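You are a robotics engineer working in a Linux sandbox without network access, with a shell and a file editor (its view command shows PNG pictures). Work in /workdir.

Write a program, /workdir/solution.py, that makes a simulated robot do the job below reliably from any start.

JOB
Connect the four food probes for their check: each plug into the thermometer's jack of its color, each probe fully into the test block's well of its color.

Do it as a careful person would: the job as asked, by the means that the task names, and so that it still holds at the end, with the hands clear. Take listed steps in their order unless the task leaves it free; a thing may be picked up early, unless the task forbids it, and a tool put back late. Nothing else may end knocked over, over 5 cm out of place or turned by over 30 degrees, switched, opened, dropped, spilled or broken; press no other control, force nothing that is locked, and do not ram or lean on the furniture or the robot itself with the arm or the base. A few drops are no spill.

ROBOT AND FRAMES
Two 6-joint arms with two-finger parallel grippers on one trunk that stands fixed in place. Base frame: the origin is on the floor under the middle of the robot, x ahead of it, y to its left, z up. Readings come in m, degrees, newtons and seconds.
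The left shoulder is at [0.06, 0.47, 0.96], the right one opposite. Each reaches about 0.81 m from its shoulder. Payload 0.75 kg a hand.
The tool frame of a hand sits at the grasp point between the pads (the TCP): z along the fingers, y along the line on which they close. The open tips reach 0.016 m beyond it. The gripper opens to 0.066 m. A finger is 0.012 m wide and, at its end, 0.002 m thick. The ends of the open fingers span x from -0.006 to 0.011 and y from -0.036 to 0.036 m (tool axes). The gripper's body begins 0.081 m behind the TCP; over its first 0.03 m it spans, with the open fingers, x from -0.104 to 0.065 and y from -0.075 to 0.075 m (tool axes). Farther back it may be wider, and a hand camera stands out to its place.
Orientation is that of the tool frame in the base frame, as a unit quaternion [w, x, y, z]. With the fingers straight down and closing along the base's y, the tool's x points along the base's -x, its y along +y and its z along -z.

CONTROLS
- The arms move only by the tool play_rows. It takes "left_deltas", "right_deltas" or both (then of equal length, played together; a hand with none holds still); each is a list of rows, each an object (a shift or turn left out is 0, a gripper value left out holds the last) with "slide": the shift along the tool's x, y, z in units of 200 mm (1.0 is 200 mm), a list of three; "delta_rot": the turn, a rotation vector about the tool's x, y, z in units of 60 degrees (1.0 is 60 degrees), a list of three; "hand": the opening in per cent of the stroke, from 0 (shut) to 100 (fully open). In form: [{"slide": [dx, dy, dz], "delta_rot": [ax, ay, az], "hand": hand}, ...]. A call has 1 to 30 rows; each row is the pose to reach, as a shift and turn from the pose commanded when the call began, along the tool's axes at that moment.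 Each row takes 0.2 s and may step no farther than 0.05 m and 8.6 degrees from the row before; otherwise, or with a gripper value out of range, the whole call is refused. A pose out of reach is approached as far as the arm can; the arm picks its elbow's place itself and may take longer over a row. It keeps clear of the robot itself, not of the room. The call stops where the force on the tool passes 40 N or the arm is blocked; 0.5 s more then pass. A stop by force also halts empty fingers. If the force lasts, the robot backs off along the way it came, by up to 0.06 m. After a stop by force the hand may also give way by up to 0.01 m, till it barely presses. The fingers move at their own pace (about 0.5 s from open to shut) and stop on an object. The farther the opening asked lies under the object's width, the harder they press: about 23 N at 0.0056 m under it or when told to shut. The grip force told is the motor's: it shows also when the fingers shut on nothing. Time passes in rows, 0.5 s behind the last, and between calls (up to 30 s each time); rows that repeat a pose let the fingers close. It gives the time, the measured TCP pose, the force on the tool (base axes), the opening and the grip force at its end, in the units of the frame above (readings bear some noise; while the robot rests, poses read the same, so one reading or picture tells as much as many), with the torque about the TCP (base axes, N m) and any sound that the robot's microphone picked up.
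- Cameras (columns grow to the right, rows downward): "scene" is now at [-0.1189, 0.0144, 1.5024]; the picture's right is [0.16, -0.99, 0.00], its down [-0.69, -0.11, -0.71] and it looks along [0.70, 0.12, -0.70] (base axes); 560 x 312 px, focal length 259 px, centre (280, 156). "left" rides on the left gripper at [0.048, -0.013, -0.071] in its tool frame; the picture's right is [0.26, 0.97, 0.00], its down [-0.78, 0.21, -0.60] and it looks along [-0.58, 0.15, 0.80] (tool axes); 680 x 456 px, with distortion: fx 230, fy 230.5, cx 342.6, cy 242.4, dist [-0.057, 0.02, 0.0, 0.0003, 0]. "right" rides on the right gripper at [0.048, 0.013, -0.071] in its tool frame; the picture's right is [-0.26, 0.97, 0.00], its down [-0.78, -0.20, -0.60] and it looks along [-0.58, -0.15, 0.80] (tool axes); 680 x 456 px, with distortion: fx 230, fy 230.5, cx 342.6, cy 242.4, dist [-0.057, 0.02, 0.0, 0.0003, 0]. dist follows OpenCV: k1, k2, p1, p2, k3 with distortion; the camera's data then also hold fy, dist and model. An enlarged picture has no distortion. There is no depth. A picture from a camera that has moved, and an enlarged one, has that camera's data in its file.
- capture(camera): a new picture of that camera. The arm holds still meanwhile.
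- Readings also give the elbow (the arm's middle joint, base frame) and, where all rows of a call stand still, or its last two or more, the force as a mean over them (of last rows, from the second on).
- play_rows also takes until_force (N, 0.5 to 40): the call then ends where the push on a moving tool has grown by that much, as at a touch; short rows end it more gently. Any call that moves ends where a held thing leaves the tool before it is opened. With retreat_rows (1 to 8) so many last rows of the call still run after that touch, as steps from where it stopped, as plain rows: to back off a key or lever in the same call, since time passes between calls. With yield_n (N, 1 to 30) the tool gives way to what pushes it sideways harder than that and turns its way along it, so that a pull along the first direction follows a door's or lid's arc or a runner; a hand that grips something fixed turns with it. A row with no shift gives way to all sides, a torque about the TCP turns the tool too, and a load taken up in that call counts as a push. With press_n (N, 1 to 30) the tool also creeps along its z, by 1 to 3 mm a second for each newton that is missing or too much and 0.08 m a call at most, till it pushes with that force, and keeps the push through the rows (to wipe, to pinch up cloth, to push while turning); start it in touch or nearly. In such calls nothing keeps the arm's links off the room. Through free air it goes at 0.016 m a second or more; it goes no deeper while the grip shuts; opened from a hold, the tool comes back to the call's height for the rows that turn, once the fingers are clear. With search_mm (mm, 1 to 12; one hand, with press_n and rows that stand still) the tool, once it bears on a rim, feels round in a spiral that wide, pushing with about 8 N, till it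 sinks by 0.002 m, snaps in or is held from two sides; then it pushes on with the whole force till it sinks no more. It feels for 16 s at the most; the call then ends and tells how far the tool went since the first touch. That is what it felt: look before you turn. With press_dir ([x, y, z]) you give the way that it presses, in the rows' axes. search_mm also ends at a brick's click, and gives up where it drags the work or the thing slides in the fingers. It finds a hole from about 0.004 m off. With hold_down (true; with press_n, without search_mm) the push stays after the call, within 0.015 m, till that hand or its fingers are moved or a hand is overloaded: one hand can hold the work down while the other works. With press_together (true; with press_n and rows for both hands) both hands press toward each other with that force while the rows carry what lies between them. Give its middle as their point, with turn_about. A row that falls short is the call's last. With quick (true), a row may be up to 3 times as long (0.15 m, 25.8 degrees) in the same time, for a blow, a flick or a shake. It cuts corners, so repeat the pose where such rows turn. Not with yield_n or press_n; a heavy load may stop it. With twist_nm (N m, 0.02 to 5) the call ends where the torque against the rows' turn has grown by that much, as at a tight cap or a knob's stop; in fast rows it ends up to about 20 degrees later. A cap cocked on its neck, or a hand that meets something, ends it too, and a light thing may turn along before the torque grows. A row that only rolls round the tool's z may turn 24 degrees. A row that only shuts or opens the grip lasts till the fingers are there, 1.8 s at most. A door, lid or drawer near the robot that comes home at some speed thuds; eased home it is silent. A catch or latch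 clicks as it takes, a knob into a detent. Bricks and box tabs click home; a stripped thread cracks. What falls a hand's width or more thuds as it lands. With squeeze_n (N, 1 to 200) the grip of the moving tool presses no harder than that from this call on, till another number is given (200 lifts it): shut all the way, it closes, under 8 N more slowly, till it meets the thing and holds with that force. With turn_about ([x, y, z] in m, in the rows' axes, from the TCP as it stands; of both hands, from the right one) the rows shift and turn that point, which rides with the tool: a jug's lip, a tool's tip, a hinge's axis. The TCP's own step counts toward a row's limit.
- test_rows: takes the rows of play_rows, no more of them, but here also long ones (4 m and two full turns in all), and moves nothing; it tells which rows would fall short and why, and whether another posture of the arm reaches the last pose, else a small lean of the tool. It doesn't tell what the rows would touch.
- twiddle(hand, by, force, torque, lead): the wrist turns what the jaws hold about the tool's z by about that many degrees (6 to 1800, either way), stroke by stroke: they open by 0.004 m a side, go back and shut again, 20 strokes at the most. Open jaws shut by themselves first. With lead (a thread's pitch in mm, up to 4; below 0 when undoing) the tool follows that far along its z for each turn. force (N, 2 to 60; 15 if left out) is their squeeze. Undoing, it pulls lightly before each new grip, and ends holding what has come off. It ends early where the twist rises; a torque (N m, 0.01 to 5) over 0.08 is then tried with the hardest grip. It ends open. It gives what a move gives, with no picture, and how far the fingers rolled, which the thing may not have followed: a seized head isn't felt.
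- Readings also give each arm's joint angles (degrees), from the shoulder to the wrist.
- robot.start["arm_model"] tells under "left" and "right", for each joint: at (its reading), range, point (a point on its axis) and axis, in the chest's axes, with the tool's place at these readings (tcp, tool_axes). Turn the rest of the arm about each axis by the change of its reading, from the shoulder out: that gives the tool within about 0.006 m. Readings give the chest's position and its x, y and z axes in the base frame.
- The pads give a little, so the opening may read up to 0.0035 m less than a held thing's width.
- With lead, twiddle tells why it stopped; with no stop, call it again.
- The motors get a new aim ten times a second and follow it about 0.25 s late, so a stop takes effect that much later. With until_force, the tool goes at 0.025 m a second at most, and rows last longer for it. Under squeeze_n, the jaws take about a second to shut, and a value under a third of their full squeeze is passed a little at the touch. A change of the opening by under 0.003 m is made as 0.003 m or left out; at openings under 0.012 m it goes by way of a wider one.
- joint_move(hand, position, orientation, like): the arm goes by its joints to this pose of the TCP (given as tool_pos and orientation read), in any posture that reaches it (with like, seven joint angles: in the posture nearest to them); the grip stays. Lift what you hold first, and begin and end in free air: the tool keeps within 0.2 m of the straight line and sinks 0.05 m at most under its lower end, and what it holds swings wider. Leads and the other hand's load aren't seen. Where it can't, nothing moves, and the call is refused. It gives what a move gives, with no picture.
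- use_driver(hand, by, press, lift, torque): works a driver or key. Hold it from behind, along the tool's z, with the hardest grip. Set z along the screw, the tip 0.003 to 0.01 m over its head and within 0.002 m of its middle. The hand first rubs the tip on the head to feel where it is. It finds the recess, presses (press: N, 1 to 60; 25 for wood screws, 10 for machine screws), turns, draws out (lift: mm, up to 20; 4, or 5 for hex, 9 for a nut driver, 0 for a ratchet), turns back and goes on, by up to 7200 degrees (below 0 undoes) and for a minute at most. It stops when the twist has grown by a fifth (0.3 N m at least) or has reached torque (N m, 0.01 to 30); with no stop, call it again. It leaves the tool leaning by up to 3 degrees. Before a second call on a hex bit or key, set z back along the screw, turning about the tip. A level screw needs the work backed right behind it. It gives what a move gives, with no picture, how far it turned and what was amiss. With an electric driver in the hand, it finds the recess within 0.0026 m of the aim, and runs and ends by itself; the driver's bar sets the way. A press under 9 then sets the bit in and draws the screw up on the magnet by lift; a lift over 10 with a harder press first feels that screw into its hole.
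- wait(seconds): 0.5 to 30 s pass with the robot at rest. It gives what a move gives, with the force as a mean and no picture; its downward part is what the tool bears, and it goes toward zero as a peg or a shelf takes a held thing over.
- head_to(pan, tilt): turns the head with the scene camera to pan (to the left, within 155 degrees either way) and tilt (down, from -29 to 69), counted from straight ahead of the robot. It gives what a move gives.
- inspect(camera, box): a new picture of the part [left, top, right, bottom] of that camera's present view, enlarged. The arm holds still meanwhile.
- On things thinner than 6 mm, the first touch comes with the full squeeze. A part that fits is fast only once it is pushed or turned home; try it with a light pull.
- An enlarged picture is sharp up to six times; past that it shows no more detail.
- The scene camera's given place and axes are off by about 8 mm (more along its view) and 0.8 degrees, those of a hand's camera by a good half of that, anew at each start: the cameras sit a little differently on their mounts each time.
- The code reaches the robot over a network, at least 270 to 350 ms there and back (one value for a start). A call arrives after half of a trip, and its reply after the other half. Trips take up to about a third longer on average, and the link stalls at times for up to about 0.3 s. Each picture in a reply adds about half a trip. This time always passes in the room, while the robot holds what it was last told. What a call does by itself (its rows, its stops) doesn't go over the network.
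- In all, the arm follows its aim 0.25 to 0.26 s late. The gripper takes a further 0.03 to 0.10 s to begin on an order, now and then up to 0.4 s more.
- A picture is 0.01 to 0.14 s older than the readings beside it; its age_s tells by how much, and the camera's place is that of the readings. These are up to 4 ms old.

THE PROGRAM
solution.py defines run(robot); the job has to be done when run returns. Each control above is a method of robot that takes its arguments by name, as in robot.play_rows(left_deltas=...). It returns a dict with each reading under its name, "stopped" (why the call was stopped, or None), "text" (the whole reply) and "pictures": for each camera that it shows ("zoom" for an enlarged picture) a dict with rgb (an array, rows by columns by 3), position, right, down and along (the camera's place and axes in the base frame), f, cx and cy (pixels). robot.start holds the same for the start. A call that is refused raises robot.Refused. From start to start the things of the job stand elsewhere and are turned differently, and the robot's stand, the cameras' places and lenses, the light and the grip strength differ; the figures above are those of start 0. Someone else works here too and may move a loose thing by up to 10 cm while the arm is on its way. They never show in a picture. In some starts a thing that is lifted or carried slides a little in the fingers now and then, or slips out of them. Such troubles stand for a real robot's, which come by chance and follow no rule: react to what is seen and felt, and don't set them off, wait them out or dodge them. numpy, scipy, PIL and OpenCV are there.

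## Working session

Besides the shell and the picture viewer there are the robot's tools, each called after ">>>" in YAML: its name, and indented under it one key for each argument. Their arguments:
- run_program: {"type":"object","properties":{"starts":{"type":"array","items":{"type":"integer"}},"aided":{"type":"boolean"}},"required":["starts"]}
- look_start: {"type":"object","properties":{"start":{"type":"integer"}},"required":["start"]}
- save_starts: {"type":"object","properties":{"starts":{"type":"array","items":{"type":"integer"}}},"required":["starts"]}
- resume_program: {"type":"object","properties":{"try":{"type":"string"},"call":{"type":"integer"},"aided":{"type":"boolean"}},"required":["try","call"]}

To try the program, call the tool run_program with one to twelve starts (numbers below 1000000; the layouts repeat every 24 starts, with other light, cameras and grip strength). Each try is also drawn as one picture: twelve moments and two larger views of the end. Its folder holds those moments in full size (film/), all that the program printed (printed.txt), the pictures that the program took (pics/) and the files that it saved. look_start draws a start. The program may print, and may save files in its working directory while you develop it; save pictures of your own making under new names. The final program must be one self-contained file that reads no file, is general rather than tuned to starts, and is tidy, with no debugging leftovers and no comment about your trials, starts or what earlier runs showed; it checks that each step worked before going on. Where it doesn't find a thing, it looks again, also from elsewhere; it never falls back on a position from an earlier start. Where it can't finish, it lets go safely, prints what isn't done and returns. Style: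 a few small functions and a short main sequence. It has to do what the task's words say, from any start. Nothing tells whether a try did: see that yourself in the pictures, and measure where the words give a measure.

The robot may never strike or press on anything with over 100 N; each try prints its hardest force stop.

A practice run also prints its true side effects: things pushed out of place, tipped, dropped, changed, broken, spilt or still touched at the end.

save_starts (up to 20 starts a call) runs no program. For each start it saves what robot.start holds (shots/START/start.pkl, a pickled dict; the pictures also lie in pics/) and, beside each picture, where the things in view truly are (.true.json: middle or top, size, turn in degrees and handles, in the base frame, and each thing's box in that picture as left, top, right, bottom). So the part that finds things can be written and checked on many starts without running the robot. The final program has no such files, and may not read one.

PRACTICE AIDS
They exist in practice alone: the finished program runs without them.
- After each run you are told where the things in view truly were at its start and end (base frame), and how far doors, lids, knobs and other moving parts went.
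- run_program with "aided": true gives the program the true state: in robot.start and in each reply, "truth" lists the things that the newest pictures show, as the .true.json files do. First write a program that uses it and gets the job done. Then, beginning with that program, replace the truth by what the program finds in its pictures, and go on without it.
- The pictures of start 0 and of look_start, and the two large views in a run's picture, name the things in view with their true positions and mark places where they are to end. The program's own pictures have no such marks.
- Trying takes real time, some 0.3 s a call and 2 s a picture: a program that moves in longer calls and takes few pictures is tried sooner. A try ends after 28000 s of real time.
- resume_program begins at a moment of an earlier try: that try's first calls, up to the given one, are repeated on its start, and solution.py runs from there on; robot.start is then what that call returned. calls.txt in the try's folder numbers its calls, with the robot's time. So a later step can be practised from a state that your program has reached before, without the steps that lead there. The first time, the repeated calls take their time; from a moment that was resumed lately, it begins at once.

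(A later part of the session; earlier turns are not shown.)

```bash
cd /workdir; cat dev/shape.py dev/arm.py dev/util.py dev/e4.py
```

```text
def part_outline(shape, colour):
    """Silhouette of a plug or probe. Its frame: x along the pin, the origin where the pin leaves the body."""
    length, width, edge, pin, radius, point = shape
    half = width / 2

    def outline(eye):
        body = bar_outline([-length, -half, -half], [0, half, half], edge, eye)
        axis = np.outer(np.arange(0, pin - 0.003, 0.0005), X)
        across = unit(np.cross(X, -eye))
        sides = np.vstack([axis + radius * across, axis - radius * across])
        outs = np.repeat([across, -across], len(axis), 0)
        end = X * (pin - point)
        ahead = unit(np.cross(end - eye, across))
        a = np.linspace(-0.7, 0.7, 15)[:, None]
        cap = np.cos(a) * ahead * np.sign(ahead[0]) + np.sin(a) * across
        points, outs = np.vstack([sides, end + point * cap]), np.vstack([outs, cap])
        at_face = points + (eye - points) * (points[:, :1] / (points[:, :1] - eye[0]))
        seen = (eye[0] > 0) | (np.abs(at_face[:, 1:]).max(1) > half + 0.001)
        return [(colour, *body), ("steel", points[seen], outs[seen])]
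    return outline


def part_marks(shape, colour):
    length, width, _, pin, _, _ = shape
    along, half = np.linspace(-length + 0.003, -0.002, 8), width / 2
    body = [[x, y, half] for x in along for y in (-0.004, 0, 0.004)]
    boot = [[-length - x, 0, 0] for x in (0.003, 0.006, 0.009)]
    beside = [[x, y, 0] for x in along for y in (-0.014, 0.014)]
    ahead = [[x, y, half] for x in (0.006, 0.009) for y in (-0.004, 0, 0.004)]
    behind = [[-length - 0.011, y, 0] for y in (-0.007, 0.007)]
    return [(colour, np.array(p, float), w) for p, w in
            ((body, 0.8), (boot, 0.2), (beside, -0.3), (ahead, -0.3), (behind, -0.2))]


PITCH, DISC, TOP = 0.036, 0.01204, 0.02613
LABEL = np.array([[0.00535, -0.01373, TOP], [0.02185, -0.01373, TOP], [0.02185, 0.01373, TOP], [0.00535, 0.01373, TOP]])


def sockets(order):
    return {colour: Y * (1.5 - i) * PITCH for i, colour in enumerate(order)}


def box_outline(order):
    def outline(eye):
        return [(colour, *flat_outline(shape, None, eye)) for colour, at in sockets(order).items()
                for shape in (ring(at, DISC, 72), LABEL + at)]
    return outline


def box_marks(order):
    label = np.array([[x, y, TOP] for x in (0.009, 0.018) for y in (-0.01, 0, 0.01)])
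    return [(colour, points, 1 / 8) for colour, at in sockets(order).items() for points in (ring(at, 0.008, 8), label + at)]


LOG = []
DOWN = np.diag([-1.0, 1.0, -1.0])
JOINTS = [0, 1, 3, 4, 5, 6]


def between(a, b, share):
    turn = Rotation.from_matrix(b[:3, :3] @ a[:3, :3].T).as_rotvec()
    return frame(frame(turn * share)[:3, :3] @ a[:3, :3], a[:3, 3] + share * (b[:3, 3] - a[:3, 3]))


def moved(pose, shift):
    return frame(shift=shift) @ pose


class Arm:
    """One arm: its readings, the pose it was last told, its camera and its kinematics."""

    def __init__(self, robot, name):
        self.robot, self.name = robot, name
        self.read(robot.start)
        self.aim = self.pose
        pic, model = robot.start["pictures"][name], robot.start["arm_model"][name]
        self.camera = View(pic)
        self.mount = inv(self.pose) @ self.camera.pose
        chest = np.array(robot.start["chest position"])
        self.zero = np.radians(model["at"])[JOINTS]
        self.limits = np.radians(model["range"])[JOINTS]
        self.pivots, self.axes = np.array(model["point"])[JOINTS] + chest, unit(np.array(model["axis"])[JOINTS])
        self.tool = frame(Rotation.from_matrix(np.transpose(model["tool_axes"])).as_matrix(), model["tcp"] + chest)

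    def read(self, reply):
        w, x, y, z = reply[self.name + "_orientation"]
        self.pose = frame(Rotation.from_quat([x, y, z, w]).as_matrix(), reply[self.name + "_tool_pos"])
        self.joints = np.radians(reply[self.name + "_joint angles"])[JOINTS]
        self.force = np.array(reply[self.name + "_ft_force"])
        self.gap, self.stopped = reply[self.name + "_finger_gap"], reply["stopped"]
        self.reply = reply

    def call(self, control, **arguments):
        reply = getattr(self.robot, control)(**arguments)
        if self.name + "_tool_pos" in reply:
            self.read(reply)
        LOG.append((control, arguments, dict(reply), self.aim.copy()))
        return reply

    def forward(self, joints):
        """The tool's pose at these joint angles, and the Jacobian."""
        T, lines = np.eye(4), []
        for axis, pivot, angle in zip(self.axes, self.pivots, joints - self.zero):
            lines.append((T[:3, :3] @ axis, apply(T, pivot)))
            turn = cv2.Rodrigues(axis * angle)[0]
            T = T @ frame(turn, pivot - turn @ pivot)
        T = T @ self.tool
        axes, pivots = np.array(lines).transpose(1, 0, 2)
        return T, np.c_[np.cross(axes, T[:3, 3] - pivots), axes].T

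    def jump(self, pose):
        x, y, z, w = Rotation.from_matrix(pose[:3, :3]).as_quat().tolist()
        self.call("joint_move", hand=self.name, position=pose[:3, 3].tolist(), orientation=[w, x, y, z])
        self.aim = pose

    def play(self, poses, gap=None, **options):
        for first in range(0, len(poses), 30):
            rows = []
            for pose in poses[first:first + 30]:
                step = twist(inv(self.aim) @ pose)
                rows.append({"slide": (step[:3] / 0.2).tolist(), "delta_rot": (np.degrees(step[3:]) / 60).tolist()})
                if gap is not None:
                    rows[-1]["hand"] = float(np.clip(100 * gap / 0.066, 0, 100))
            self.aim = pose
            self.call("play_rows", **{self.name + "_deltas": rows}, **options)

    def rows(self, start, goal, step):
        way = twist(inv(start) @ goal)
        n = int(max(1, np.ceil(np.linalg.norm(way[:3]) / step), np.ceil(np.degrees(np.linalg.norm(way[3:])) / 8)))
        return [between(start, goal, (i + 1) / n) for i in range(n)]

    def go(self, goal, step=0.03, gap=None, hold=0, **options):
        self.play(self.rows(self.aim, goal, step) + [goal] * hold, gap, **options)

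    def look(self, points, margin=15):
        """An enlarged picture of the hand's camera that holds these points."""
        self.camera.pose = self.pose @ self.mount
        pixels = np.clip(self.camera.project(points), 0, self.camera.size)
        middle, half = (pixels.max(0) + pixels.min(0)) / 2, np.ptp(pixels, axis=0) / 2 + margin
        half = self.camera.size / 2 * np.clip(np.max(2 * half / self.camera.size), 1 / 6, 1)
        middle = np.clip(middle, half, self.camera.size - half)
        view = View(self.call("inspect", camera=self.name, box=np.r_[middle - half, middle + half].round().tolist())["pictures"]["zoom"])
        self.pose = view.pose @ inv(self.mount)
        return view

    def rep(self, tag=""):
        print(tag, "t", self.reply["time_s"], "pos", self.pose[:3, 3], "err", mm(frame(self.pose[:3, :3] @ self.aim[:3, :3].T, self.pose[:3, 3] - self.aim[:3, 3])), "F", self.force, "gap", self.gap, self.stopped or "", self.reply.get("sound", ""))
import pickle
np.set_printoptions(precision=4,suppress=True,linewidth=200)
def load(run):
    return pickle.load(open(f'runs/{run}/log.pkl','rb'))
def draw(view,outline,pose,img=None):
    if img is None: img=np.ascontiguousarray(view.rgb.clip(0,255).astype(np.uint8)[:,:,::-1])
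    for what,p,o in outline((inv(pose)@view.pose)[:3,3]):
        for u in view.project(apply(pose,p)): cv2.circle(img,(int(u[0]*16),int(u[1]*16)),10,(255,0,255),-1,cv2.LINE_AA,4)
    return img
def sheet(ims,cols,name='pics/a.png',scale=1):
    H=max(i.shape[0] for i in ims); W=max(i.shape[1] for i in ims)
    pad=[np.pad(i,((0,H-i.shape[0]),(0,W-i.shape[1]),(0,0))) for i in ims]
    while len(pad)%cols: pad.append(np.zeros((H,W,3),np.uint8))
    im=np.vstack([np.hstack(pad[r:r+cols]) for r in range(0,len(pad),cols)])
    cv2.imwrite(name,cv2.resize(im,None,fx=scale,fy=scale,interpolation=cv2.INTER_AREA))
def mm(T):
    t=twist(T); return f"{np.round(t[:3]*1e3,2)} {np.round(np.degrees(t[3:]),2)}"
ORD={'bench thermometer':('red','yellow','green','blue'),'test block':('green','red','blue','yellow')}
SH={'plug':(.02805,.013,.0018,.014,.0017,.0015),'probe':(.0512,.014,.0017,.0445,.0017,.0015)}
def tag(t,**k): LOG[-1][2].update(tag=t,**k)
def run(robot):
  try:
    T={t['name']:t for t in robot.start['truth']}
    col='yellow'
    for h,kind,box in (('left','plug','bench thermometer'),('right','probe','test block')):
        a=Arm(robot,h); S=SH[kind]; body=lambda e:part_outline(S,col)(e)[:1]
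        ext=np.array([[x,y,z] for x in (-S[0]-.008,S[3]) for y in (-.008,.008) for z in (-.008,.008)])
        t=T[box]; B=frame([0,0,np.radians(t['yaw']+90)],t['centre'])@frame(shift=[-0.039,0,0.002])
        c=np.array(T[col+' '+kind]['centre']); ends=np.array(T[col+' lead']['corners'])
        e=ends[np.argmin(np.linalg.norm(ends-c,axis=1))]; d=c-e
        P=frame([0,0,np.arctan2(d[1],d[0])],e)@frame(shift=[S[0]+.008,0,0])
        G=frame(DOWN,[-0.015 if kind=='plug' else -0.025,0,0.0095])
        a.jump(moved(P@G,Z*.06)); a.go(moved(P@G,Z*.03),gap=.035)
        v=a.look(apply(P,ext),40); P,sc=seek(v,part_marks(S,col),P,.02,.0015,range(-10,11,5)); P,sh=fit([v],body,P,[.02]*3+[.1]*3); tag('part',fit=P)
        P=frame([0,0,np.arctan2(P[1,0],P[0,0])],P[:3,3])
        a.go(moved(P@G,Z*.02)); a.go(moved(P@G,-Z*.015),step=.004,until_force=3); a.aim=frame(a.aim[:3,:3],a.pose[:3,3]); a.rep('touch')
        a.go(moved(a.aim,Z*.003),gap=0,hold=3); H=inv(a.pose)@P
        a.go(moved(a.aim,Z*.05))
        v=a.look(apply(a.pose@H,ext),30); P,sc=seek(v,part_marks(S,col),a.pose@H,.008,.001,[0]); P,sh=fit([v],body,P,[.005]*3+[.05]*3); tag('held',fit=P)
        H=inv(a.pose)@P; Hc=inv(v.pose)@P; print('H',mm(inv(G@np.eye(4))@inv(H)),sh)
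        at=frame(shift=sockets(ORD[box])[col]); sext=np.vstack([ring(at[:3,3],.016,8),LABEL+at[:3,3]])
        A=B@at@frame(shift=[-S[3]-.02,0,0])@inv(H)
        a.go(moved(A,Z*.02-X*.02))
        for it,off in enumerate((.02,.01,.004,.004,.004,.004,.004)):
            back=moved(A,-B[:3,0]*.03)
            a.play(a.rows(a.aim,back,.03)+[back]+a.rows(back,A,.006)); a.rep('servo')
            v=a.look(np.vstack([apply(a.pose@H,ext),apply(B,sext)]),10 if it else 40)
            if it==0: B,sc=seek(v,box_marks(ORD[box]),B,.025,.0015,[0]); print(sc)
            B,shb=fit([v],box_outline(ORD[box]),B,[.01]*3+[.05]*3)
            P,sh=fit([v],body,v.pose@Hc,[.005]*3+[.05]*3,reaches=(10,6,4,3,3)); tag('servo',fit=P,box=B)
            print('  inhand',mm(inv(Hc)@inv(v.pose)@P),round(sh[col],2),round(shb[col],2))
            tip=inv(B@at)@P@frame(shift=X*S[3]); print('  tip',mm(tip))
            nxt=(.01,.004,.004,.004,.004,.004,None)[it]
            if nxt is None or (it>=3 and np.hypot(*tip[1:3,3])<.0004): break
            A=B@at@frame(X*twist(tip)[3],[-S[3]-nxt,0,0])@inv(P)@A
        a.look(apply(P,[X*S[3]]),50); tag('tip',fit=P,box=B)
        for k in range(14 if kind=='plug' else 18):
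            a.go(moved(a.aim,B[:3,0]*(.003 if kind=='plug' else .004)),step=.001,hold=2); a.rep('push')
            if 'sound' in a.reply['text'] or 'click' in a.reply['text']: print([l for l in a.reply['text'].split('\n') if 'sound' in l or 'click' in l])
            if k%2==1:
                v=a.look(np.vstack([apply(a.pose@H,ext),apply(B,sext)]),10)
                B,shb=fit([v],box_outline(ORD[box]),B,[.01]*3+[.05]*3,reaches=(10,6,4,3,3)); P,sh=fit([v],body,v.pose@Hc,[.005]*3+[.05]*3,reaches=(10,6,4,3,3)); tag('push',fit=P,box=B)
                print('  part',mm(inv(B@at)@P),'inhand',mm(inv(Hc)@inv(v.pose)@P),[(t['name'],t['centre']) for t in LOG[-1][2]['truth'] if t['name'] in (box,col+' '+kind)])
        a.go(a.aim,gap=.025,hold=3); a.go(moved(a.aim,Z*.08-X*.02))
        LOG.append(('capture',{},robot.inspect(camera='scene',box=[200,100,400,212]),None))
  finally:
    pickle.dump(LOG,open('log.pkl','wb'))
```

View /workdir/start0/pics/000_scene.png

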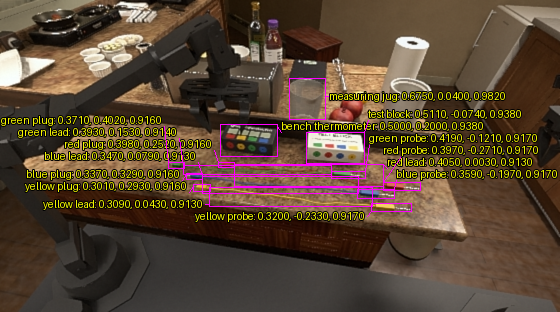

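```bash
cd /workdir; ls runs/009_start0 runs/009_start0/film | head -60; cat show.py; python show.py | head -150; cat dev/kin.py
```

```text
runs/009_start0:
calls.txt
film
film.png
log.pkl
pics
printed.txt
solution.py

runs/009_start0/film:
00_0s.png
01_10s.png
02_23s.png
03_41s.png
04_54s.png
05_67s.png
06_79s.png
07_91s.png
08_105s.png
09_128s.png
10_144s.png
11_154s.png
import json,pickle,sys
import numpy as np
for s in range(24):
    t=json.load(open(f'shots/{s}/pics/000_scene.true.json'))['things']
    d=pickle.load(open(f'shots/{s}/start.pkl','rb'))
    print('---',s,d['left_tool_pos'],d['right_tool_pos'],d['head pan, tilt'],d['chest position'], d['pictures']['scene']['position'], d['pictures']['scene']['f'],d['pictures']['left']['f'],d['pictures']['right']['f'])
    for x in t:
        if 'lead' in x['name']: continue
        print('  ',x['name'],x['centre'],x.get('size'),x.get('yaw'),x.get('tilt'),x.get('foot_top_z'))
--- 0 [0.3018, 0.1855, 1.1433] [0.3007, -0.4705, 1.1572] [9.3, 44.5] [-0.0, 0.0003, 0.9601] [-0.1189  0.0144  1.5024] 259.4 230.0 230.0
   yellow plug [0.301, 0.293, 0.916] [0.013, 0.013, 0.05] -69.0 90 [0.91, 0.923]
   yellow probe [0.32, -0.233, 0.917] [0.014, 0.014, 0.103] -148.0 90 [0.91, 0.924]
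   blue plug [0.337, 0.329, 0.916] [0.013, 0.013, 0.05] -79.0 90 [0.91, 0.923]
   blue probe [0.359, -0.197, 0.917] [0.014, 0.014, 0.103] -151.0 90 [0.91, 0.924]
   red plug [0.398, 0.252, 0.916] [0.013, 0.013, 0.05] -42.0 90 [0.91, 0.923]
   red probe [0.397, -0.271, 0.917] [0.014, 0.014, 0.103] -102.0 90 [0.91, 0.924]
   green plug [0.371, 0.402, 0.916] [0.013, 0.013, 0.05] -119.0 90 [0.91, 0.923]
   green probe [0.419, -0.121, 0.917] [0.014, 0.014, 0.103] -85.0 90 [0.91, 0.924]
   bench thermometer [0.5, 0.2, 0.938] [0.17, 0.078, 0.056] -91.0 0 [0.91, 0.966]
   test block [0.511, -0.074, 0.938] [0.17, 0.078, 0.056] -87.0 0 [0.91, 0.966]
   measuring jug [0.675, 0.04, 0.982] [0.173, 0.12, 0.145] 20.0 0 [0.91, 1.055]
--- 1 [0.3097, 0.172, 1.1434] [0.2801, -0.0718, 1.1428] [-2.8, 48.7] [-0.0001, -0.0001, 0.96] [-0.122  -0.0042  1.496 ] 212.6 230.0 230.0
   yellow plug [0.25, 0.249, 0.916] [0.013, 0.013, 0.05] -71.0 90 [0.91, 0.923]
   yellow probe [0.246, -0.277, 0.917] [0.014, 0.014, 0.103] -150.0 90 [0.91, 0.924]
   blue plug [0.269, 0.363, 0.916] [0.013, 0.013, 0.05] -78.0 90 [0.91, 0.923]
   blue probe [0.305, -0.162, 0.917] [0.014, 0.014, 0.103] -150.0 90 [0.91, 0.924]
   red plug [0.359, 0.196, 0.916] [0.013, 0.013, 0.05] 38.0 90 [0.91, 0.923]
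   red probe [0.353, -0.331, 0.917] [0.014, 0.014, 0.103] 26.0 90 [0.91, 0.924]
   green plug [0.357, 0.346, 0.916] [0.013, 0.013, 0.05] -63.0 90 [0.91, 0.923]
   green probe [0.383, -0.179, 0.917] [0.014, 0.014, 0.103] -141.0 90 [0.91, 0.924]
   bench thermometer [0.444, 0.133, 0.938] [0.17, 0.078, 0.056] -87.0 0 [0.91, 0.966]
   test block [0.466, -0.193, 0.938] [0.17, 0.078, 0.056] -91.0 0 [0.91, 0.966]
   pomegranate [0.6, -0.145, 0.954] [0.084, 0.086, 0.089] -90.0 0 [0.91, 0.999]
   measuring jug [0.625, -0.01, 0.982] [0.173, 0.12, 0.145] 20.0 0 [0.91, 1.055]
--- 2 [0.2636, 0.1198, 1.1433] [0.3046, -0.1801, 1.1439] [-5.5, 40.8] [0.0001, 0.0, 0.9602] [-0.115  -0.0087  1.5083] 217.5 230.0 230.0
   yellow plug [0.256, 0.157, 0.916] [0.013, 0.013, 0.05] -72.0 90 [0.91, 0.923]
   yellow probe [0.246, -0.369, 0.917] [0.014, 0.014, 0.103] -151.0 90 [0.91, 0.924]
   blue plug [0.28, 0.232, 0.916] [0.013, 0.013, 0.05] -79.0 90 [0.91, 0.923]
   blue probe [0.311, -0.294, 0.917] [0.014, 0.014, 0.103] -152.0 90 [0.91, 0.924]
   red plug [0.346, 0.179, 0.916] [0.013, 0.013, 0.05] -116.0 90 [0.91, 0.923]
   red probe [0.346, -0.348, 0.917] [0.014, 0.014, 0.103] -25.0 90 [0.91, 0.924]
   green plug [0.291, 0.307, 0.916] [0.013, 0.013, 0.05] -62.0 90 [0.91, 0.923]
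   green probe [0.369, -0.213, 0.917] [0.014, 0.014, 0.103] -62.0 90 [0.91, 0.924]
   test block [0.448, -0.238, 0.938] [0.17, 0.078, 0.056] -91.0 0 [0.91, 0.966]
   bench thermometer [0.446, 0.056, 0.938] [0.17, 0.078, 0.056] -96.0 0 [0.91, 0.966]
   pomegranate [0.6, -0.195, 0.954] [0.084, 0.086, 0.089] -90.0 0 [0.91, 0.999]
   measuring jug [0.625, -0.06, 0.982] [0.173, 0.12, 0.145] 20.0 0 [0.91, 1.055]
--- 3 [0.3045, 0.1798, 1.1646] [0.2753, -0.0872, 1.143] [-4.6, 49.7] [0.0, 0.0001, 0.9601] [-0.1233 -0.0067  1.4945] 243.6 230.0 230.0
   yellow plug [0.262, 0.253, 0.916] [0.013, 0.013, 0.05] -70.0 90 [0.91, 0.923]
   yellow probe [0.266, -0.274, 0.917] [0.014, 0.014, 0.103] -149.0 90 [0.91, 0.924]
   blue plug [0.331, 0.342, 0.916] [0.013, 0.013, 0.05] -100.0 90 [0.91, 0.923]
   blue probe [0.319, -0.171, 0.917] [0.014, 0.014, 0.103] -147.0 90 [0.91, 0.924]
   red plug [0.322, 0.183, 0.916] [0.013, 0.013, 0.05] -116.0 90 [0.91, 0.923]
   red probe [0.335, -0.337, 0.917] [0.014, 0.014, 0.103] -11.0 90 [0.91, 0.924]
   green plug [0.413, 0.277, 0.916] [0.013, 0.013, 0.05] -64.0 90 [0.91, 0.923]
   green probe [0.374, -0.248, 0.917] [0.014, 0.014, 0.103] -107.0 90 [0.91, 0.924]
   bench thermometer [0.458, 0.117, 0.938] [0.17, 0.078, 0.056] -92.0 0 [0.91, 0.966]
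   test block [0.467, -0.2, 0.938] [0.17, 0.078, 0.056] -93.0 0 [0.91, 0.966]
   pomegranate [0.6, -0.145, 0.954] [0.084, 0.086, 0.089] -90.0 0 [0.91, 0.999]
   measuring jug [0.625, -0.01, 0.982] [0.173, 0.12, 0.145] 20.0 0 [0.91, 1.055]
--- 4 [0.3008, 0.4698, 1.1711] [0.2819, -0.3098, 1.1753] [-4.4, 52.8] [0.0001, 0.0001, 0.9601] [-0.1266 -0.0062  1.49  ] 224.1 230.0 230.0
   yellow plug [0.274, 0.121, 0.916] [0.013, 0.013, 0.05] -73.0 90 [0.91, 0.923]
   yellow probe [0.249, -0.405, 0.917] [0.014, 0.014, 0.103] -152.0 90 [0.91, 0.924]
   blue plug [0.337, 0.231, 0.916] [0.013, 0.013, 0.05] -86.0 90 [0.91, 0.923]
   blue probe [0.3, -0.295, 0.917] [0.014, 0.014, 0.103] -160.0 90 [0.91, 0.924]
   red plug [0.401, 0.211, 0.916] [0.013, 0.013, 0.05] -99.0 90 [0.91, 0.923]
   red probe [0.345, -0.306, 0.917] [0.014, 0.014, 0.103] -167.0 90 [0.91, 0.924]
   green plug [0.358, 0.105, 0.916] [0.013, 0.013, 0.05] -40.0 90 [0.91, 0.923]
   green probe [0.403, -0.42, 0.917] [0.014, 0.014, 0.103] -103.0 90 [0.91, 0.924]
   test block [0.471, -0.34, 0.938] [0.17, 0.078, 0.056] -90.0 0 [0.91, 0.966]
   bench thermometer [0.442, -0.044, 0.938] [0.17, 0.078, 0.056] -84.0 0 [0.91, 0.966]
   pomegranate [0.6, -0.295, 0.954] [0.084, 0.086, 0.089] -90.0 0 [0.91, 0.999]
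   measuring jug [0.625, -0.16, 0.982] [0.173, 0.12, 0.145] 20.0 0 [0.91, 1.055]
--- 5 [0.2764, 0.0841, 1.1429] [0.3036, -0.1816, 1.1436] [2.0, 45.7] [0.0002, -0.0001, 0.9598] [-0.1189  0.0031  1.5006] 257.6 230.0 230.0
   yellow plug [0.347, 0.153, 0.916] [0.013, 0.013, 0.05] -67.0 90 [0.91, 0.923]
   yellow probe [0.352, -0.373, 0.917] [0.014, 0.014, 0.103] -150.0 90 [0.91, 0.924]
   blue plug [0.349, 0.22, 0.916] [0.013, 0.013, 0.05] -76.0 90 [0.91, 0.923]
   blue probe [0.41, -0.303, 0.917] [0.014, 0.014, 0.103] -150.0 90 [0.91, 0.924]
   red plug [0.464, 0.085, 0.916] [0.013, 0.013, 0.05] -91.0 90 [0.91, 0.923]
   red probe [0.421, -0.424, 0.917] [0.014, 0.014, 0.103] -27.0 90 [0.91, 0.924]
   green plug [0.436, 0.188, 0.916] [0.013, 0.013, 0.05] -59.0 90 [0.91, 0.923]
   green probe [0.461, -0.335, 0.917] [0.014, 0.014, 0.103] -56.0 90 [0.91, 0.924]
   bench thermometer [0.554, 0.018, 0.938] [0.17, 0.078, 0.056] -90.0 0 [0.91, 0.966]
   test block [0.56, -0.298, 0.938] [0.17, 0.078, 0.056] -98.0 0 [0.91, 0.966]
   pomegranate [0.7, -0.245, 0.954] [0.084, 0.086, 0.089] -90.0 0 [0.91, 0.999]
--- 6 [0.2996, 0.189, 1.1444] [0.3006, -0.4702, 1.1573] [12.9, 36.5] [-0.0, 0.0, 0.9599] [-0.1137  0.0213  1.5153] 207.5 230.0 230.0
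   yellow plug [0.297, 0.298, 0.916] [0.013, 0.013, 0.05] -70.0 90 [0.91, 0.923]
   yellow probe [0.299, -0.228, 0.917] [0.014, 0.014, 0.103] -149.0 90 [0.91, 0.924]
   blue plug [0.393, 0.401, 0.916] [0.013, 0.013, 0.05] 73.0 90 [0.91, 0.923]
   blue probe [0.364, -0.125, 0.917] [0.014, 0.014, 0.103] 93.0 90 [0.91, 0.924]
   red plug [0.395, 0.285, 0.916] [0.013, 0.013, 0.05] 158.0 90 [0.91, 0.923]
   red probe [0.399, -0.241, 0.917] [0.014, 0.014, 0.103] 71.0 90 [0.91, 0.924]
   green plug [0.436, 0.351, 0.916] [0.013, 0.013, 0.05] -63.0 90 [0.91, 0.923]
   green probe [0.436, -0.175, 0.917] [0.014, 0.014, 0.103] -103.0 90 [0.91, 0.924]
   bench thermometer [0.499, 0.162, 0.938] [0.17, 0.078, 0.056] -83.0 0 [0.91, 0.966]
   test block [0.502, -0.129, 0.938] [0.17, 0.078, 0.056] -93.0 0 [0.91, 0.966]
   measuring jug [0.675, 0.04, 0.982] [0.173, 0.12, 0.145] 20.0 0 [0.91, 1.055]
--- 7 [0.2796, 0.0742, 1.1425] [0.308, -0.1736, 1.1433] [-6.4, 36.1] [0.0, -0.0, 0.96] [-0.1117 -0.0108  1.5159] 188.7 230.0 230.0
   yellow plug [0.298, 0.158, 0.916] [0.013, 0.013, 0.05] -70.0 90 [0.91, 0.923]
   yellow probe [0.301, -0.368, 0.917] [0.014, 0.014, 0.103] -149.0 90 [0.91, 0.924]
   blue plug [0.302, 0.264, 0.916] [0.013, 0.013, 0.05] -77.0 90 [0.91, 0.923]
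   blue probe [0.347, -0.261, 0.917] [0.014, 0.014, 0.103] -149.0 90 [0.91, 0.924]
   red plug [0.392, 0.211, 0.916] [0.013, 0.013, 0.05] -115.0 90 [0.91, 0.923]
   red probe [0.39, -0.315, 0.917] [0.014, 0.014, 0.103] -41.0 90 [0.91, 0.924]
   green plug [0.482, 0.29, 0.916] [0.013, 0.013, 0.05] -110.0 90 [0.91, 0.923]
   green probe [0.439, -0.234, 0.917] [0.014, 0.014, 0.103] 34.0 90 [0.91, 0.924]
   test block [0.514, -0.225, 0.938] [0.17, 0.078, 0.056] -92.0 0 [0.91, 0.966]
   bench thermometer [0.513, 0.083, 0.939] [0.17, 0.078, 0.056] -91.0 1 [0.91, 0.967]
   pomegranate [0.65, -0.195, 0.954] [0.084, 0.086, 0.089] -90.0 0 [0.91, 0.999]
   measuring jug [0.675, -0.06, 0.982] [0.173, 0.12, 0.145] 20.0 0 [0.91, 1.055]
--- 8 [0.2557, 0.1356, 1.1436] [0.2795, -0.0728, 1.1432] [4.7, 49.3] [0.0001, -0.0001, 0.96] [-0.1229  0.0069  1.4951] 205.5 230.0 230.0
   yellow plug [0.271, 0.366, 0.916] [0.013, 0.013, 0.05] -71.0 90 [0.91, 0.923]
   yellow probe [0.272, -0.161, 0.917] [0.014, 0.014, 0.103] -150.0 90 [0.91, 0.924]
   blue plug [0.317, 0.318, 0.916] [0.013, 0.013, 0.05] -82.0 90 [0.91, 0.923]
   blue probe [0.31, -0.208, 0.917] [0.014, 0.014, 0.103] -176.0 90 [0.91, 0.924]
   red plug [0.354, 0.19, 0.916] [0.013, 0.013, 0.05] 94.0 90 [0.91, 0.923]
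   red probe [0.312, -0.335, 0.917] [0.014, 0.014, 0.103] 38.0 90 [0.91, 0.924]
   green plug [0.418, 0.272, 0.918] [0.013, 0.013, 0.05] -92.0 84 [0.909, 0.926]
   green probe [0.403, -0.252, 0.917] [0.014, 0.014, 0.103] -148.0 90 [0.91, 0.924]
   test block [0.467, -0.132, 0.938] [0.17, 0.078, 0.056] -89.0 0 [0.91, 0.966]
   bench thermometer [0.448, 0.111, 0.939] [0.17, 0.078, 0.056] -79.0 2 [0.91, 0.968]
   pomegranate [0.6, -0.145, 0.954] [0.084, 0.086, 0.089] -90.0 0 [0.91, 0.999]
   measuring jug [0.625, -0.01, 0.982] [0.173, 0.12, 0.145] 20.0 0 [0.91, 1.055]
--- 9 [0.2801, 0.0717, 1.1427] [0.2944, -0.1958, 1.1441] [-12.2, 36.2] [-0.0001, -0.0001, 0.9601] [-0.1133 -0.0203  1.5159] 190.5 230.0 230.0
   yellow plug [0.33, 0.219, 0.916] [0.013, 0.013, 0.05] -71.0 90 [0.91, 0.923]
   yellow probe [0.324, -0.308, 0.917] [0.014, 0.014, 0.103] -150.0 90 [0.91, 0.924]
   blue plug [0.378, 0.204, 0.916] [0.013, 0.013, 0.05] -84.0 90 [0.91, 0.923]
   blue probe [0.357, -0.322, 0.917] [0.014, 0.014, 0.103] -156.0 90 [0.91, 0.924]
   red plug [0.386, 0.122, 0.916] [0.013, 0.013, 0.05] -115.0 90 [0.91, 0.923]
   red probe [0.388, -0.404, 0.917] [0.014, 0.014, 0.103] -41.0 90 [0.91, 0.924]
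   green plug [0.454, 0.266, 0.916] [0.013, 0.013, 0.05] -64.0 90 [0.91, 0.923]
   green probe [0.445, -0.26, 0.917] [0.014, 0.014, 0.103] -104.0 90 [0.91, 0.924]
   bench thermometer [0.506, 0.034, 0.938] [0.17, 0.078, 0.056] -89.0 0 [0.91, 0.966]
   test block [0.513, -0.278, 0.938] [0.17, 0.078, 0.056] -88.0 0 [0.91, 0.966]
   pomegranate [0.65, -0.245, 0.954] [0.084, 0.086, 0.089] -90.0 0 [0.91, 0.999]
   measuring jug [0.675, -0.11, 0.982] [0.173, 0.12, 0.145] 20.0 0 [0.91, 1.055]
--- 10 [0.2678, 0.1093, 1.1428] [0.2632, -0.1202, 1.1432] [-6.8, 43.7] [0.0001, 0.0001, 0.96] [-0.1177 -0.0105  1.5036] 193.0 230.0 230.0
   yellow plug [0.415, 0.103, 0.917] [0.013, 0.013, 0.05] -102.0 89 [0.91, 0.923]
   yellow probe [0.336, -0.416, 0.917] [0.014, 0.014, 0.103] 161.0 90 [0.91, 0.924]
   blue plug [0.388, 0.343, 0.916] [0.013, 0.013, 0.05] -67.0 90 [0.91, 0.923]
   blue probe [0.346, -0.181, 0.917] [0.014, 0.014, 0.103] -174.0 90 [0.91, 0.924]
   red plug [0.396, 0.179, 0.916] [0.013, 0.013, 0.05] 82.0 90 [0.91, 0.923]
   red probe [0.396, -0.348, 0.917] [0.014, 0.014, 0.103] 70.0 90 [0.91, 0.924]
   green plug [0.445, 0.247, 0.916] [0.013, 0.013, 0.05] -64.0 90 [0.91, 0.923]
   green probe [0.43, -0.28, 0.917] [0.014, 0.014, 0.103] -104.0 90 [0.91, 0.924]
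   bench thermometer [0.495, 0.046, 0.938] [0.17, 0.078, 0.056] -95.0 0 [0.91, 0.966]
   test block [0.498, -0.205, 0.938] [0.17, 0.078, 0.056] -91.0 0 [0.91, 0.966]
   pomegranate [0.65, -0.195, 0.954] [0.084, 0.086, 0.089] -90.0 0 [0.91, 0.999]
   measuring jug [0.675, -0.06, 0.982] [0.173, 0.12, 0.145] 20.0 0 [0.91, 1.055]
--- 11 [0.2868, 0.2083, 1.1752] [0.2821, -0.0638, 1.1432] [0.2, 44.2] [0.0001, 0.0, 0.96] [-1.1760e-01  3.0000e-04  1.5028e+00] 236.3 230.0 230.0
   yellow plug [0.251, 0.387, 0.916] [0.013, 0.013, 0.05] -70.0 90 [0.91, 0.923]
   yellow probe [0.262, -0.139, 0.917] [0.014, 0.014, 0.103] -148.0 90 [0.91, 0.924]
   blue plug [0.315, 0.265, 0.917] [0.013, 0.013, 0.05] -97.0 89 [0.91, 0.924]
   blue probe [0.298, -0.26, 0.917] [0.014, 0.014, 0.103] 3.0 90 [0.91, 0.924]
   red plug [0.297, 0.346, 0.916] [0.013, 0.013, 0.05] -158.0 90 [0.91, 0.923]
   red probe [0.332, -0.179, 0.917] [0.014, 0.014, 0.103] 58.0 90 [0.91, 0.924]
   green plug [0.377, 0.354, 0.916] [0.013, 0.013, 0.05] -64.0 90 [0.91, 0.923]
   green probe [0.366, -0.172, 0.917] [0.014, 0.014, 0.103] -104.0 90 [0.91, 0.924]
   test block [0.463, -0.137, 0.938] [0.17, 0.078, 0.056] -86.0 0 [0.91, 0.966]
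IDX=[0,1,3,4,5,6]
class Kin:
    def __init__(s,m,chest):
        s.at=np.radians(np.array(m['at'])[IDX]); s.pt=np.array(m['point'])[IDX]+chest; s.ax=np.array(m['axis'])[IDX]
        s.ax/=np.linalg.norm(s.ax,axis=1)[:,None]
        s.p=np.array(m['tcp'])+chest; s.R=Rot.from_matrix(np.array(m['tool_axes']).T).as_matrix()
    def fk(s,q):
        R=np.eye(3); t=np.zeros(3); A=[];P=[]
        for a,p,d in zip(s.ax,s.pt,q-s.at):
            A.append(R@a); P.append(R@p+t)
            Ri=rot(a*d); t=R@(p-Ri@p)+t; R=R@Ri
        p=R@s.p+t
        J=np.array([np.r_[np.cross(a,p-o),a] for a,o in zip(A,P)]).T
        return p,R@s.R,J
    def ik(s,p,R,q):
        q=q.copy()
        for _ in range(20):
            p1,R1,J=s.fk(q); e=np.r_[p-p1,rv(R@R1.T)]
            q+=np.linalg.solve(J,e)
            if np.abs(e).max()<1e-7: break
        return qTraceback (most recent call last):
  File "/workdir/show.py", line 9, in <module>
    print('  ',x['name'],x['centre'],x.get('size'),x.get('yaw'),x.get('tilt'),x.get('foot_top_z'))
    ~~~~~^^^^^^^^^^^^^^^^^^^^^^^^^^^^^^^^^^^^^^^^^^^^^^^^^^^^^^^^^^^^^^^^^^^^^^^^^^^^^^^^^^^^^^^^^
BrokenPipeError: [Errno 32] Broken pipe
```

```bash
cd /workdir; cat runs/009_start0/printed.txt | head -90; ls runs/009_start0/pics | head -80; cat m.py
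```

```text
touch t 7.4 pos [0.3027 0.2835 0.9261] err [0. 0. 0.] [0.09 0.24 0.34] F [-0.8  0.5  4.8] gap 0.0347 stopped in row 7 (left hand): the force on the tool changed by as much as was asked; the commanded pose now lies on the row's line, as far along as the tool got 
H [-2.55 -0.5   1.26] [ 1.94  0.8  -0.5 ] {np.str_('yellow'): np.float64(0.75)}
servo t 16.5 pos [0.4104 0.2192 0.9459] err [-4.47  0.21 -2.34] [ 0.68  0.55 -0.09] F [-2.9  3.  -0.6] gap 0.0122  
0.31126952
  inhand [-0.07  0.12  0.08] [ 0.67 -0.32  0.16] 0.76 0.52
  tip [-17.56   5.42  -4.69] [-0.53  2.5   5.62]
servo t 19.8 pos [0.4165 0.2144 0.9496] err [-4.68 -0.42 -2.5 ] [0.62 0.94 0.13] F [-3.7  2.6 -0.9] gap 0.0122  
  inhand [0.07 0.14 0.07] [ 0.32 -0.57  0.12] 0.92 0.79
  tip [-10.32  -2.54   0.46] [-0.83  0.27  0.96]
servo t 22.8 pos [0.4232 0.2164 0.9491] err [-4.6  -0.5  -2.75] [0.39 0.84 0.07] F [-4.5  2.9 -0.5] gap 0.012  
  inhand [0.05 0.15 0.06] [ 0.13 -0.56  0.08] 0.92 0.74
  tip [-3.51 -1.35 -0.12] [-1.17 -0.13  0.15]
servo t 26.0 pos [0.423  0.218  0.9498] err [-4.52 -0.36 -2.24] [0.5  0.92 0.1 ] F [-3.9  1.7 -1.1] gap 0.012  
  inhand [ 0.16  0.17 -0.08] [ 0.22 -0.63  0.1 ] 0.88 0.7
  tip [-4.02  0.26  0.15] [-1.01 -0.06  0.05]
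push t 29.2 pos [0.4263 0.2174 0.9495] err [-4.19 -0.56 -2.65] [0.5  0.92 0.1 ] F [-4.7  1.7 -0.9] gap 0.012  
push t 31.4 pos [0.4292 0.2177 0.9497] err [-4.26  0.14 -2.56] [0.5  0.92 0.1 ] F [-4.1  2.6 -1.6] gap 0.012  
  part [-12.21  -0.05   0.15] [-1.53 -0.1  -0.38] inhand [ 0.1   0.14 -0.03] [-0.21 -0.83 -0.11] [('yellow plug', [0.438, 0.219, 0.941]), ('bench thermometer', [0.5, 0.2, 0.938])]
push t 34.1 pos [0.4309 0.2174 0.9488] err [-5.53  0.23 -3.57] [0.74 1.14 0.21] F [-6.3  4.3  0.3] gap 0.012  
push t 36.1 pos [0.4319 0.2172 0.9492] err [-7.51  0.42 -3.29] [0.89 1.59 0.32] F [-8.8  5.9  0.1] gap 0.012  
  part [-9.37 -0.04 -0.55] [-1.57  0.61 -0.41] inhand [ 0.2  0.2 -0.2] [-0.46 -0.77 -0.08] [('yellow plug', [0.441, 0.219, 0.94]), ('bench thermometer', [0.5, 0.2, 0.938])]
push t 38.9 pos [0.435  0.2168 0.9488] err [-7.38  0.4  -3.8 ] [0.88 1.6  0.55] F [-9.   4.8  0.3] gap 0.012  
push t 40.7 pos [0.4361 0.2169 0.949 ] err [-9.25  0.87 -3.72] [1.13 1.81 0.55] F [-13.    6.5   1. ] gap 0.012  
  part [-5.65 -0.16 -0.54] [-1.5   1.11  0.06] inhand [ 0.1   0.31 -0.07] [-0.61 -0.61  0.21] [('yellow plug', [0.444, 0.219, 0.94]), ('bench thermometer', [0.5, 0.2, 0.938])]
push t 43.4 pos [0.4369 0.2164 0.9487] err [-11.43   0.75  -4.13] [1.26 2.15 0.55] F [-15.2   8.8   2.7] gap 0.012  
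push t 45.2 pos [0.4383 0.2154 0.9476] err [-13.     0.12  -5.35] [1.52 2.59 0.54] F [-16.8   8.4   1.2] gap 0.0122  
  part [-4.88 -0.41 -0.59] [-1.48  1.09  1.33] inhand [-0.5   0.8   1.48] [-0.94 -1.3   1.72] [('yellow plug', [0.446, 0.217, 0.94]), ('bench thermometer', [0.501, 0.199, 0.938])]
push t 48.1 pos [0.4408 0.214  0.9473] err [-13.48  -0.91  -5.76] [1.41 2.6  0.43] F [-16.6   8.6  -0.2] gap 0.0122  
push t 49.9 pos [0.447  0.2126 0.9472] err [-10.25  -1.95  -5.97] [ 1.03  2.04 -0.03] F [-9.   3.8 -1.7] gap 0.012  
  part [ 0.71 -5.29  3.16] [-2.14 -1.21  0.79] inhand [-0.62  0.54  1.3 ] [-0.53 -1.47  0.99] [('yellow plug', [0.455, 0.214, 0.939]), ('bench thermometer', [0.51, 0.196, 0.938])]
push t 52.5 pos [0.4513 0.2116 0.9475] err [-8.93 -2.55 -5.69] [ 0.91  1.82 -0.02] F [-9.5  5.4 -0.9] gap 0.012  
push t 54.5 pos [0.454  0.211  0.9474] err [-9.2  -2.75 -5.82] [ 0.91  1.82 -0.02] F [-9.9  4.2 -3. ] gap 0.012  
  part [ 6.65 -5.14  6.14] [-1.86 -2.16 -0.44] inhand [-0.64  0.33  1.26] [-0.25 -1.48  0.44] [('yellow plug', [0.462, 0.213, 0.939]), ('bench thermometer', [0.516, 0.194, 0.938])]
push t 57.3 pos [0.4567 0.2107 0.9474] err [-9.48 -2.69 -5.81] [ 0.91  1.82 -0.02] F [-10.5   5.1  -2. ] gap 0.012  
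push t 59.2 pos [0.4588 0.2103 0.9475] err [-10.36  -2.73  -5.7 ] [ 0.91  1.93 -0.14] F [-10.6   4.7  -2.7] gap 0.012  
  part [12.1  -5.77  6.38] [-0.63 -2.59 -1.03] inhand [-0.65  0.31  1.29] [ 0.04 -1.89  0.42] [('yellow plug', [0.467, 0.212, 0.939]), ('bench thermometer', [0.521, 0.192, 0.938])]
touch t 72.1 pos [ 0.3145 -0.2096  0.9269] err [0. 0. 0.] [ 0.    0.16 -0.  ] F [-0.2 -0.8  2.2] gap 0.035 stopped in row 6 (right hand): the force on the tool changed by as much as was asked; the commanded pose now lies on the row's line, as far along as the tool got 
H [ 1.09  2.14 -3.31] [-1.3  -1.86 -0.46] {np.str_('yellow'): np.float64(0.8724489795918368)}
servo t 81.4 pos [ 0.3815 -0.1333  0.951 ] err [-2.8  -0.73 -1.81] [-0.91  0.77 -0.03] F [-4.2 -3.8 -1.7] gap 0.0131  
0.15625
  inhand [ 1.32 -1.2  -1.43] [-4.9  -1.28 -0.43] 0.91 0.07
  tip [-34.68  -1.45  -8.54] [-4.33 -0.63 -2.5 ]
servo t 84.6 pos [ 0.4048 -0.1316  0.9599] err [-4.21  0.14 -2.28] [-0.93  0.85  0.05] F [-6.4 -5.5 -0.6] gap 0.0131  
  inhand [-0.02 -0.14 -0.05] [-0.34  0.98 -0.39] 0.9 0.04
  tip [-10.36   3.33   0.55] [0.22 2.52 0.31]
servo t 87.8 pos [ 0.4046 -0.1333  0.9557] err [-10.3    1.    -3.05] [-1.27  1.66 -0.43] F [-12.6  -8.2   0.4] gap 0.0131  
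  inhand [-0.09 -0.64  0.52] [ 1.09 -0.19 -1.32] 0.84 0.54
  tip [-2.91  1.14  6.06] [-3.51  1.71  0.85]
servo t 91.2 pos [ 0.4042 -0.1316  0.9475] err [-9.37  2.57 -3.32] [-1.03  1.53  0.1 ] F [-8.5 -5.2 -1.3] gap 0.0131  
  inhand [ 0.35 -0.99  0.58] [-1.08 -2.78 -1.14] 0.78 0.68
  tip [1.96 0.51 0.29] [-4.69 -3.69  2.33]
servo t 94.5 pos [ 0.4047 -0.1324  0.9516] err [-3.66 -0.12 -2.82] [-0.77  0.85  0.07] F [-5.  -4.8 -0.8] gap 0.0131  
  inhand [ 0.87 -1.97 -0.63] [-5.59 -0.59 -2.  ] 0.84 0.45
  tip [-1.47 -4.37  1.19] [-15.58   0.24   1.75]
servo t 98.2 pos [ 0.4028 -0.1256  0.9514] err [-3.25  0.02 -2.34] [-0.72  0.97 -0.02] F [-4.8 -4.5 -1.3] gap 0.0131  
  inhand [ 0.78 -1.66 -0.53] [-5.71 -0.5  -1.58] 0.81 0.73
  tip [ 0.31  0.03 -1.81] [-9.34  1.27 -1.2 ]
servo t 101.6 pos [ 0.398  -0.1274  0.9516] err [-3.28 -0.21 -2.43] [-0.83  0.68  0.09] F [-3.8 -4.4 -1.2] gap 0.013  
  inhand [ 1.6  -1.74 -1.17] [-5.25 -0.58 -1.41] 0.84 0.61
  tip [-3.05 -0.02 -0.3 ] [-8.85 -0.38  0.25]
push t 105.3 pos [ 0.4025 -0.1278  0.9524] err [-2.78 -0.6  -1.68] [-0.83  0.68  0.09] F [-4.  -3.1 -0.8] gap 0.013  
push t 107.3 pos [ 0.4042 -0.1271  0.9516] err [-5.08  0.11 -2.54] [-0.94  0.91 -0.02] F [-5.9 -4.9 -0.9] gap 0.013  
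  part [-43.5    1.3    1.46] [-1.94 -0.71  0.65] inhand [-0.13 -0.46  1.02] [ 1.71 -1.38 -0.86] [('yellow probe', [0.423, -0.132, 0.943]), ('test block', [0.511, -0.074, 0.938])]
push t 110.5 pos [ 0.4045 -0.1265  0.9519] err [-8.78  0.72 -2.3 ] [-1.28  1.37 -0.49] F [-10.5  -7.8   0.8] gap 0.013  
push t 112.5 pos [ 0.4046 -0.1244  0.9506] err [-12.68   2.83  -3.67] [-1.4   2.06 -0.82] F [-15.1  -9.4   0.7] gap 0.0131  
  part [-43.31   2.54   0.83] [-1.9  -0.17 -1.49] inhand [-0.57 -1.22  1.85] [ 1.59 -1.96 -2.6 ] [('yellow probe', [0.423, -0.13, 0.943]), ('test block', [0.511, -0.074, 0.938])]
push t 115.6 pos [ 0.405  -0.1233  0.9494] err [-16.28   3.96  -4.94] [-1.52  2.4  -0.82] F [-16.8 -10.8  -0.5] gap 0.0134  
push t 117.9 pos [ 0.4084 -0.1213  0.9494] err [-16.88   5.99  -5.  ] [-1.41  2.4  -0.82] F [-16.4  -9.1  -0.7] gap 0.0138  
  part [-42.68   5.57  -0.36] [-4.47 -3.17 -4.73] inhand [-0.48 -2.78  1.81] [-1.16 -5.14 -4.87] [('yellow probe', [0.426, -0.127, 0.942]), ('test block', [0.513, -0.074, 0.938])]
push t 120.9 pos [ 0.4113 -0.1209  0.9493] err [-17.98   6.36  -5.17] [-1.41  2.4  -0.82] F [-15.9  -7.9  -1.1] gap 0.0141  
push t 123.0 pos [ 0.4152 -0.1182  0.948 ] err [-18.08   9.02  -6.53] [-1.24  2.49  1.36] F [-11.   -4.6  -4.1] gap 0.013  
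  part [-41.83  11.8   -0.53] [-4.68 -0.34  0.48] inhand [-2.73 -0.56  3.56] [-1.51 -2.48 -1.82] [('yellow probe', [0.432, -0.122, 0.942]), ('test block', [0.519, -0.068, 0.938])]
push t 125.9 pos [ 0.4168 -0.1159  0.9478] err [-20.48  11.27  -6.8 ] [-1.24  2.6   1.6 ] F [-15.1  -5.9  -4.4] gap 0.013  
push t 128.2 pos [ 0.419  -0.1139  0.9469] err [-22.28  13.22  -7.77] [-1.15  2.59  2.52] F [-13.5  -4.4  -4.7] gap 0.013  
  part [-40.74  18.96  -0.95] [-5.54 -0.71  1.49] inhand [-2.98 -0.58  4.04] [-2.04 -3.16 -1.95] [('yellow probe', [0.434, -0.117, 0.942]), ('test block', [0.523, -0.064, 0.938])]
push t 131.2 pos [ 0.42   -0.1114  0.9465] err [-25.28  15.68  -8.24] [-1.27  2.93  2.52] F [-16.   -6.2  -3.6] gap 0.013  
push t 133.4 pos [ 0.4202 -0.1101  0.9458] err [-29.08  16.95  -9.02] [-1.51  3.27  2.4 ] F [-21.7  -9.7  -2.8] gap 0.013  
  part [-42.66  20.95  -0.4 ] [-5.78 -0.59  0.54] inhand [-3.53 -0.91  4.45] [-1.59 -4.14 -2.77] [('yellow probe', [0.435, -0.114, 0.941]), ('test block', [0.524, -0.063, 0.938])]
push t 136.5 pos [ 0.4208 -0.1089  0.9446] err [-32.47  18.11 -10.32] [-1.74  3.73  2.29] F [-24.1 -10.8  -3.6] gap 0.0131  
push t 138.6 pos [ 0.4216 -0.1073  0.9429] err [-35.67  19.67 -12.13] [-1.97  4.19  2.17] F [-25.9 -12.2  -4.7] gap 0.0134  
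  part [-37.4   21.42  -6.88] [-4.97  1.14 -0.68] inhand [-2.84 -1.63  3.31] [ 0.38 -2.42 -4.11] [('yellow probe', [0.435, -0.112, 0.939]), ('test block', [0.524, -0.063, 0.938])]
push t 141.5 pos [ 0.4224 -0.1058  0.9412] err [-38.87  21.16 -13.87] [-2.21  4.64  2.17] F [-29.5 -14.1  -6.3] gap 0.0138  
push t 143.8 pos [ 0.424  -0.1033  0.942 ] err [-41.27  23.66 -13.11] [-2.1   4.76  2.17] F [-31.2 -14.4  -5.3] gap 0.0142  
  part [-38.65  24.43  -8.59] [-3.04  2.68 -3.72] inhand [-4.06 -2.88  1.44] [ 2.63 -1.75 -7.  ] [('yellow probe', [0.435, -0.108, 0.938]), ('test block', [0.524, -0.063, 0.938])]
push t 146.6 pos [ 0.4304 -0.1025  0.9429] err [-38.87  24.45 -12.29] [-1.62  4.31  1.72] F [-26.5 -12.2  -4.4] gap 0.0142  
push t 148.8 pos [ 0.4331 -0.1019  0.9432] err [-40.17  25.04 -12.06] [-1.97  4.65  1.72] F [-30.9 -14.3  -3.2] gap 0.0142  
  part [-26.65  25.24  -4.79] [-4.47  3.84 -4.37] inhand [-0.77 -3.4   3.82] [ 1.11 -0.6  -7.4 ] [('yellow probe', [0.435, -0.108, 0.938]), ('test block', [0.524, -0.063, 0.938])]
000_left.json
000_left.png
000_right.json
000_right.png
000_scene.json
000_scene.png
003_zoom.json
003_zoom.png
010_zoom.json
010_zoom.png
014_zoom.json
014_zoom.png
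016_zoom.json
016_zoom.png
019_zoom.json
019_zoom.png
021_zoom.json
021_zoom.png
022_zoom.json
022_zoom.png
026_zoom.json
026_zoom.png
030_zoom.json
030_zoom.png
033_zoom.json
033_zoom.png
037_zoom.json
037_zoom.png
041_zoom.json
041_zoom.png
045_zoom.json
045_zoom.png
048_zoom.json
048_zoom.png
052_zoom.json
052_zoom.png
056_zoom.json
056_zoom.png
062_zoom.json
062_zoom.png
066_zoom.json
066_zoom.png
069_zoom.json
069_zoom.png
071_zoom.json
071_zoom.png
074_zoom.json
074_zoom.png
076_zoom.json
076_zoom.png
079_zoom.json
079_zoom.png
081_zoom.json
081_zoom.png
082_zoom.json
082_zoom.png
086_zoom.json
086_zoom.png
090_zoom.json
090_zoom.png
093_zoom.json
093_zoom.png
097_zoom.json
097_zoom.png
101_zoom.json
101_zoom.png
104_zoom.json
104_zoom.png
108_zoom.json
108_zoom.png
112_zoom.json
112_zoom.png
115_zoom.json
115_zoom.png
119_zoom.json
119_zoom.png
import sys,cv2,numpy as np
# m.py out cols files...
out=sys.argv[1]; cols=int(sys.argv[2]); fs=sys.argv[3:]
ims=[cv2.imread(f) for f in fs]
H=max(i.shape[0] for i in ims); W=max(i.shape[1] for i in ims)
pad=[]
for i,f in zip(ims,fs):
    c=np.zeros((H,W,3),np.uint8); c[:i.shape[0],:i.shape[1]]=i
    cv2.putText(c,f.split('/')[-1],(3,14),0,0.5,(255,255,0),1); pad.append(c)
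while len(pad)%cols: pad.append(np.zeros((H,W,3),np.uint8))
cv2.imwrite(out,np.vstack([np.hstack(pad[r:r+cols]) for r in range(0,len(pad),cols)]))
```

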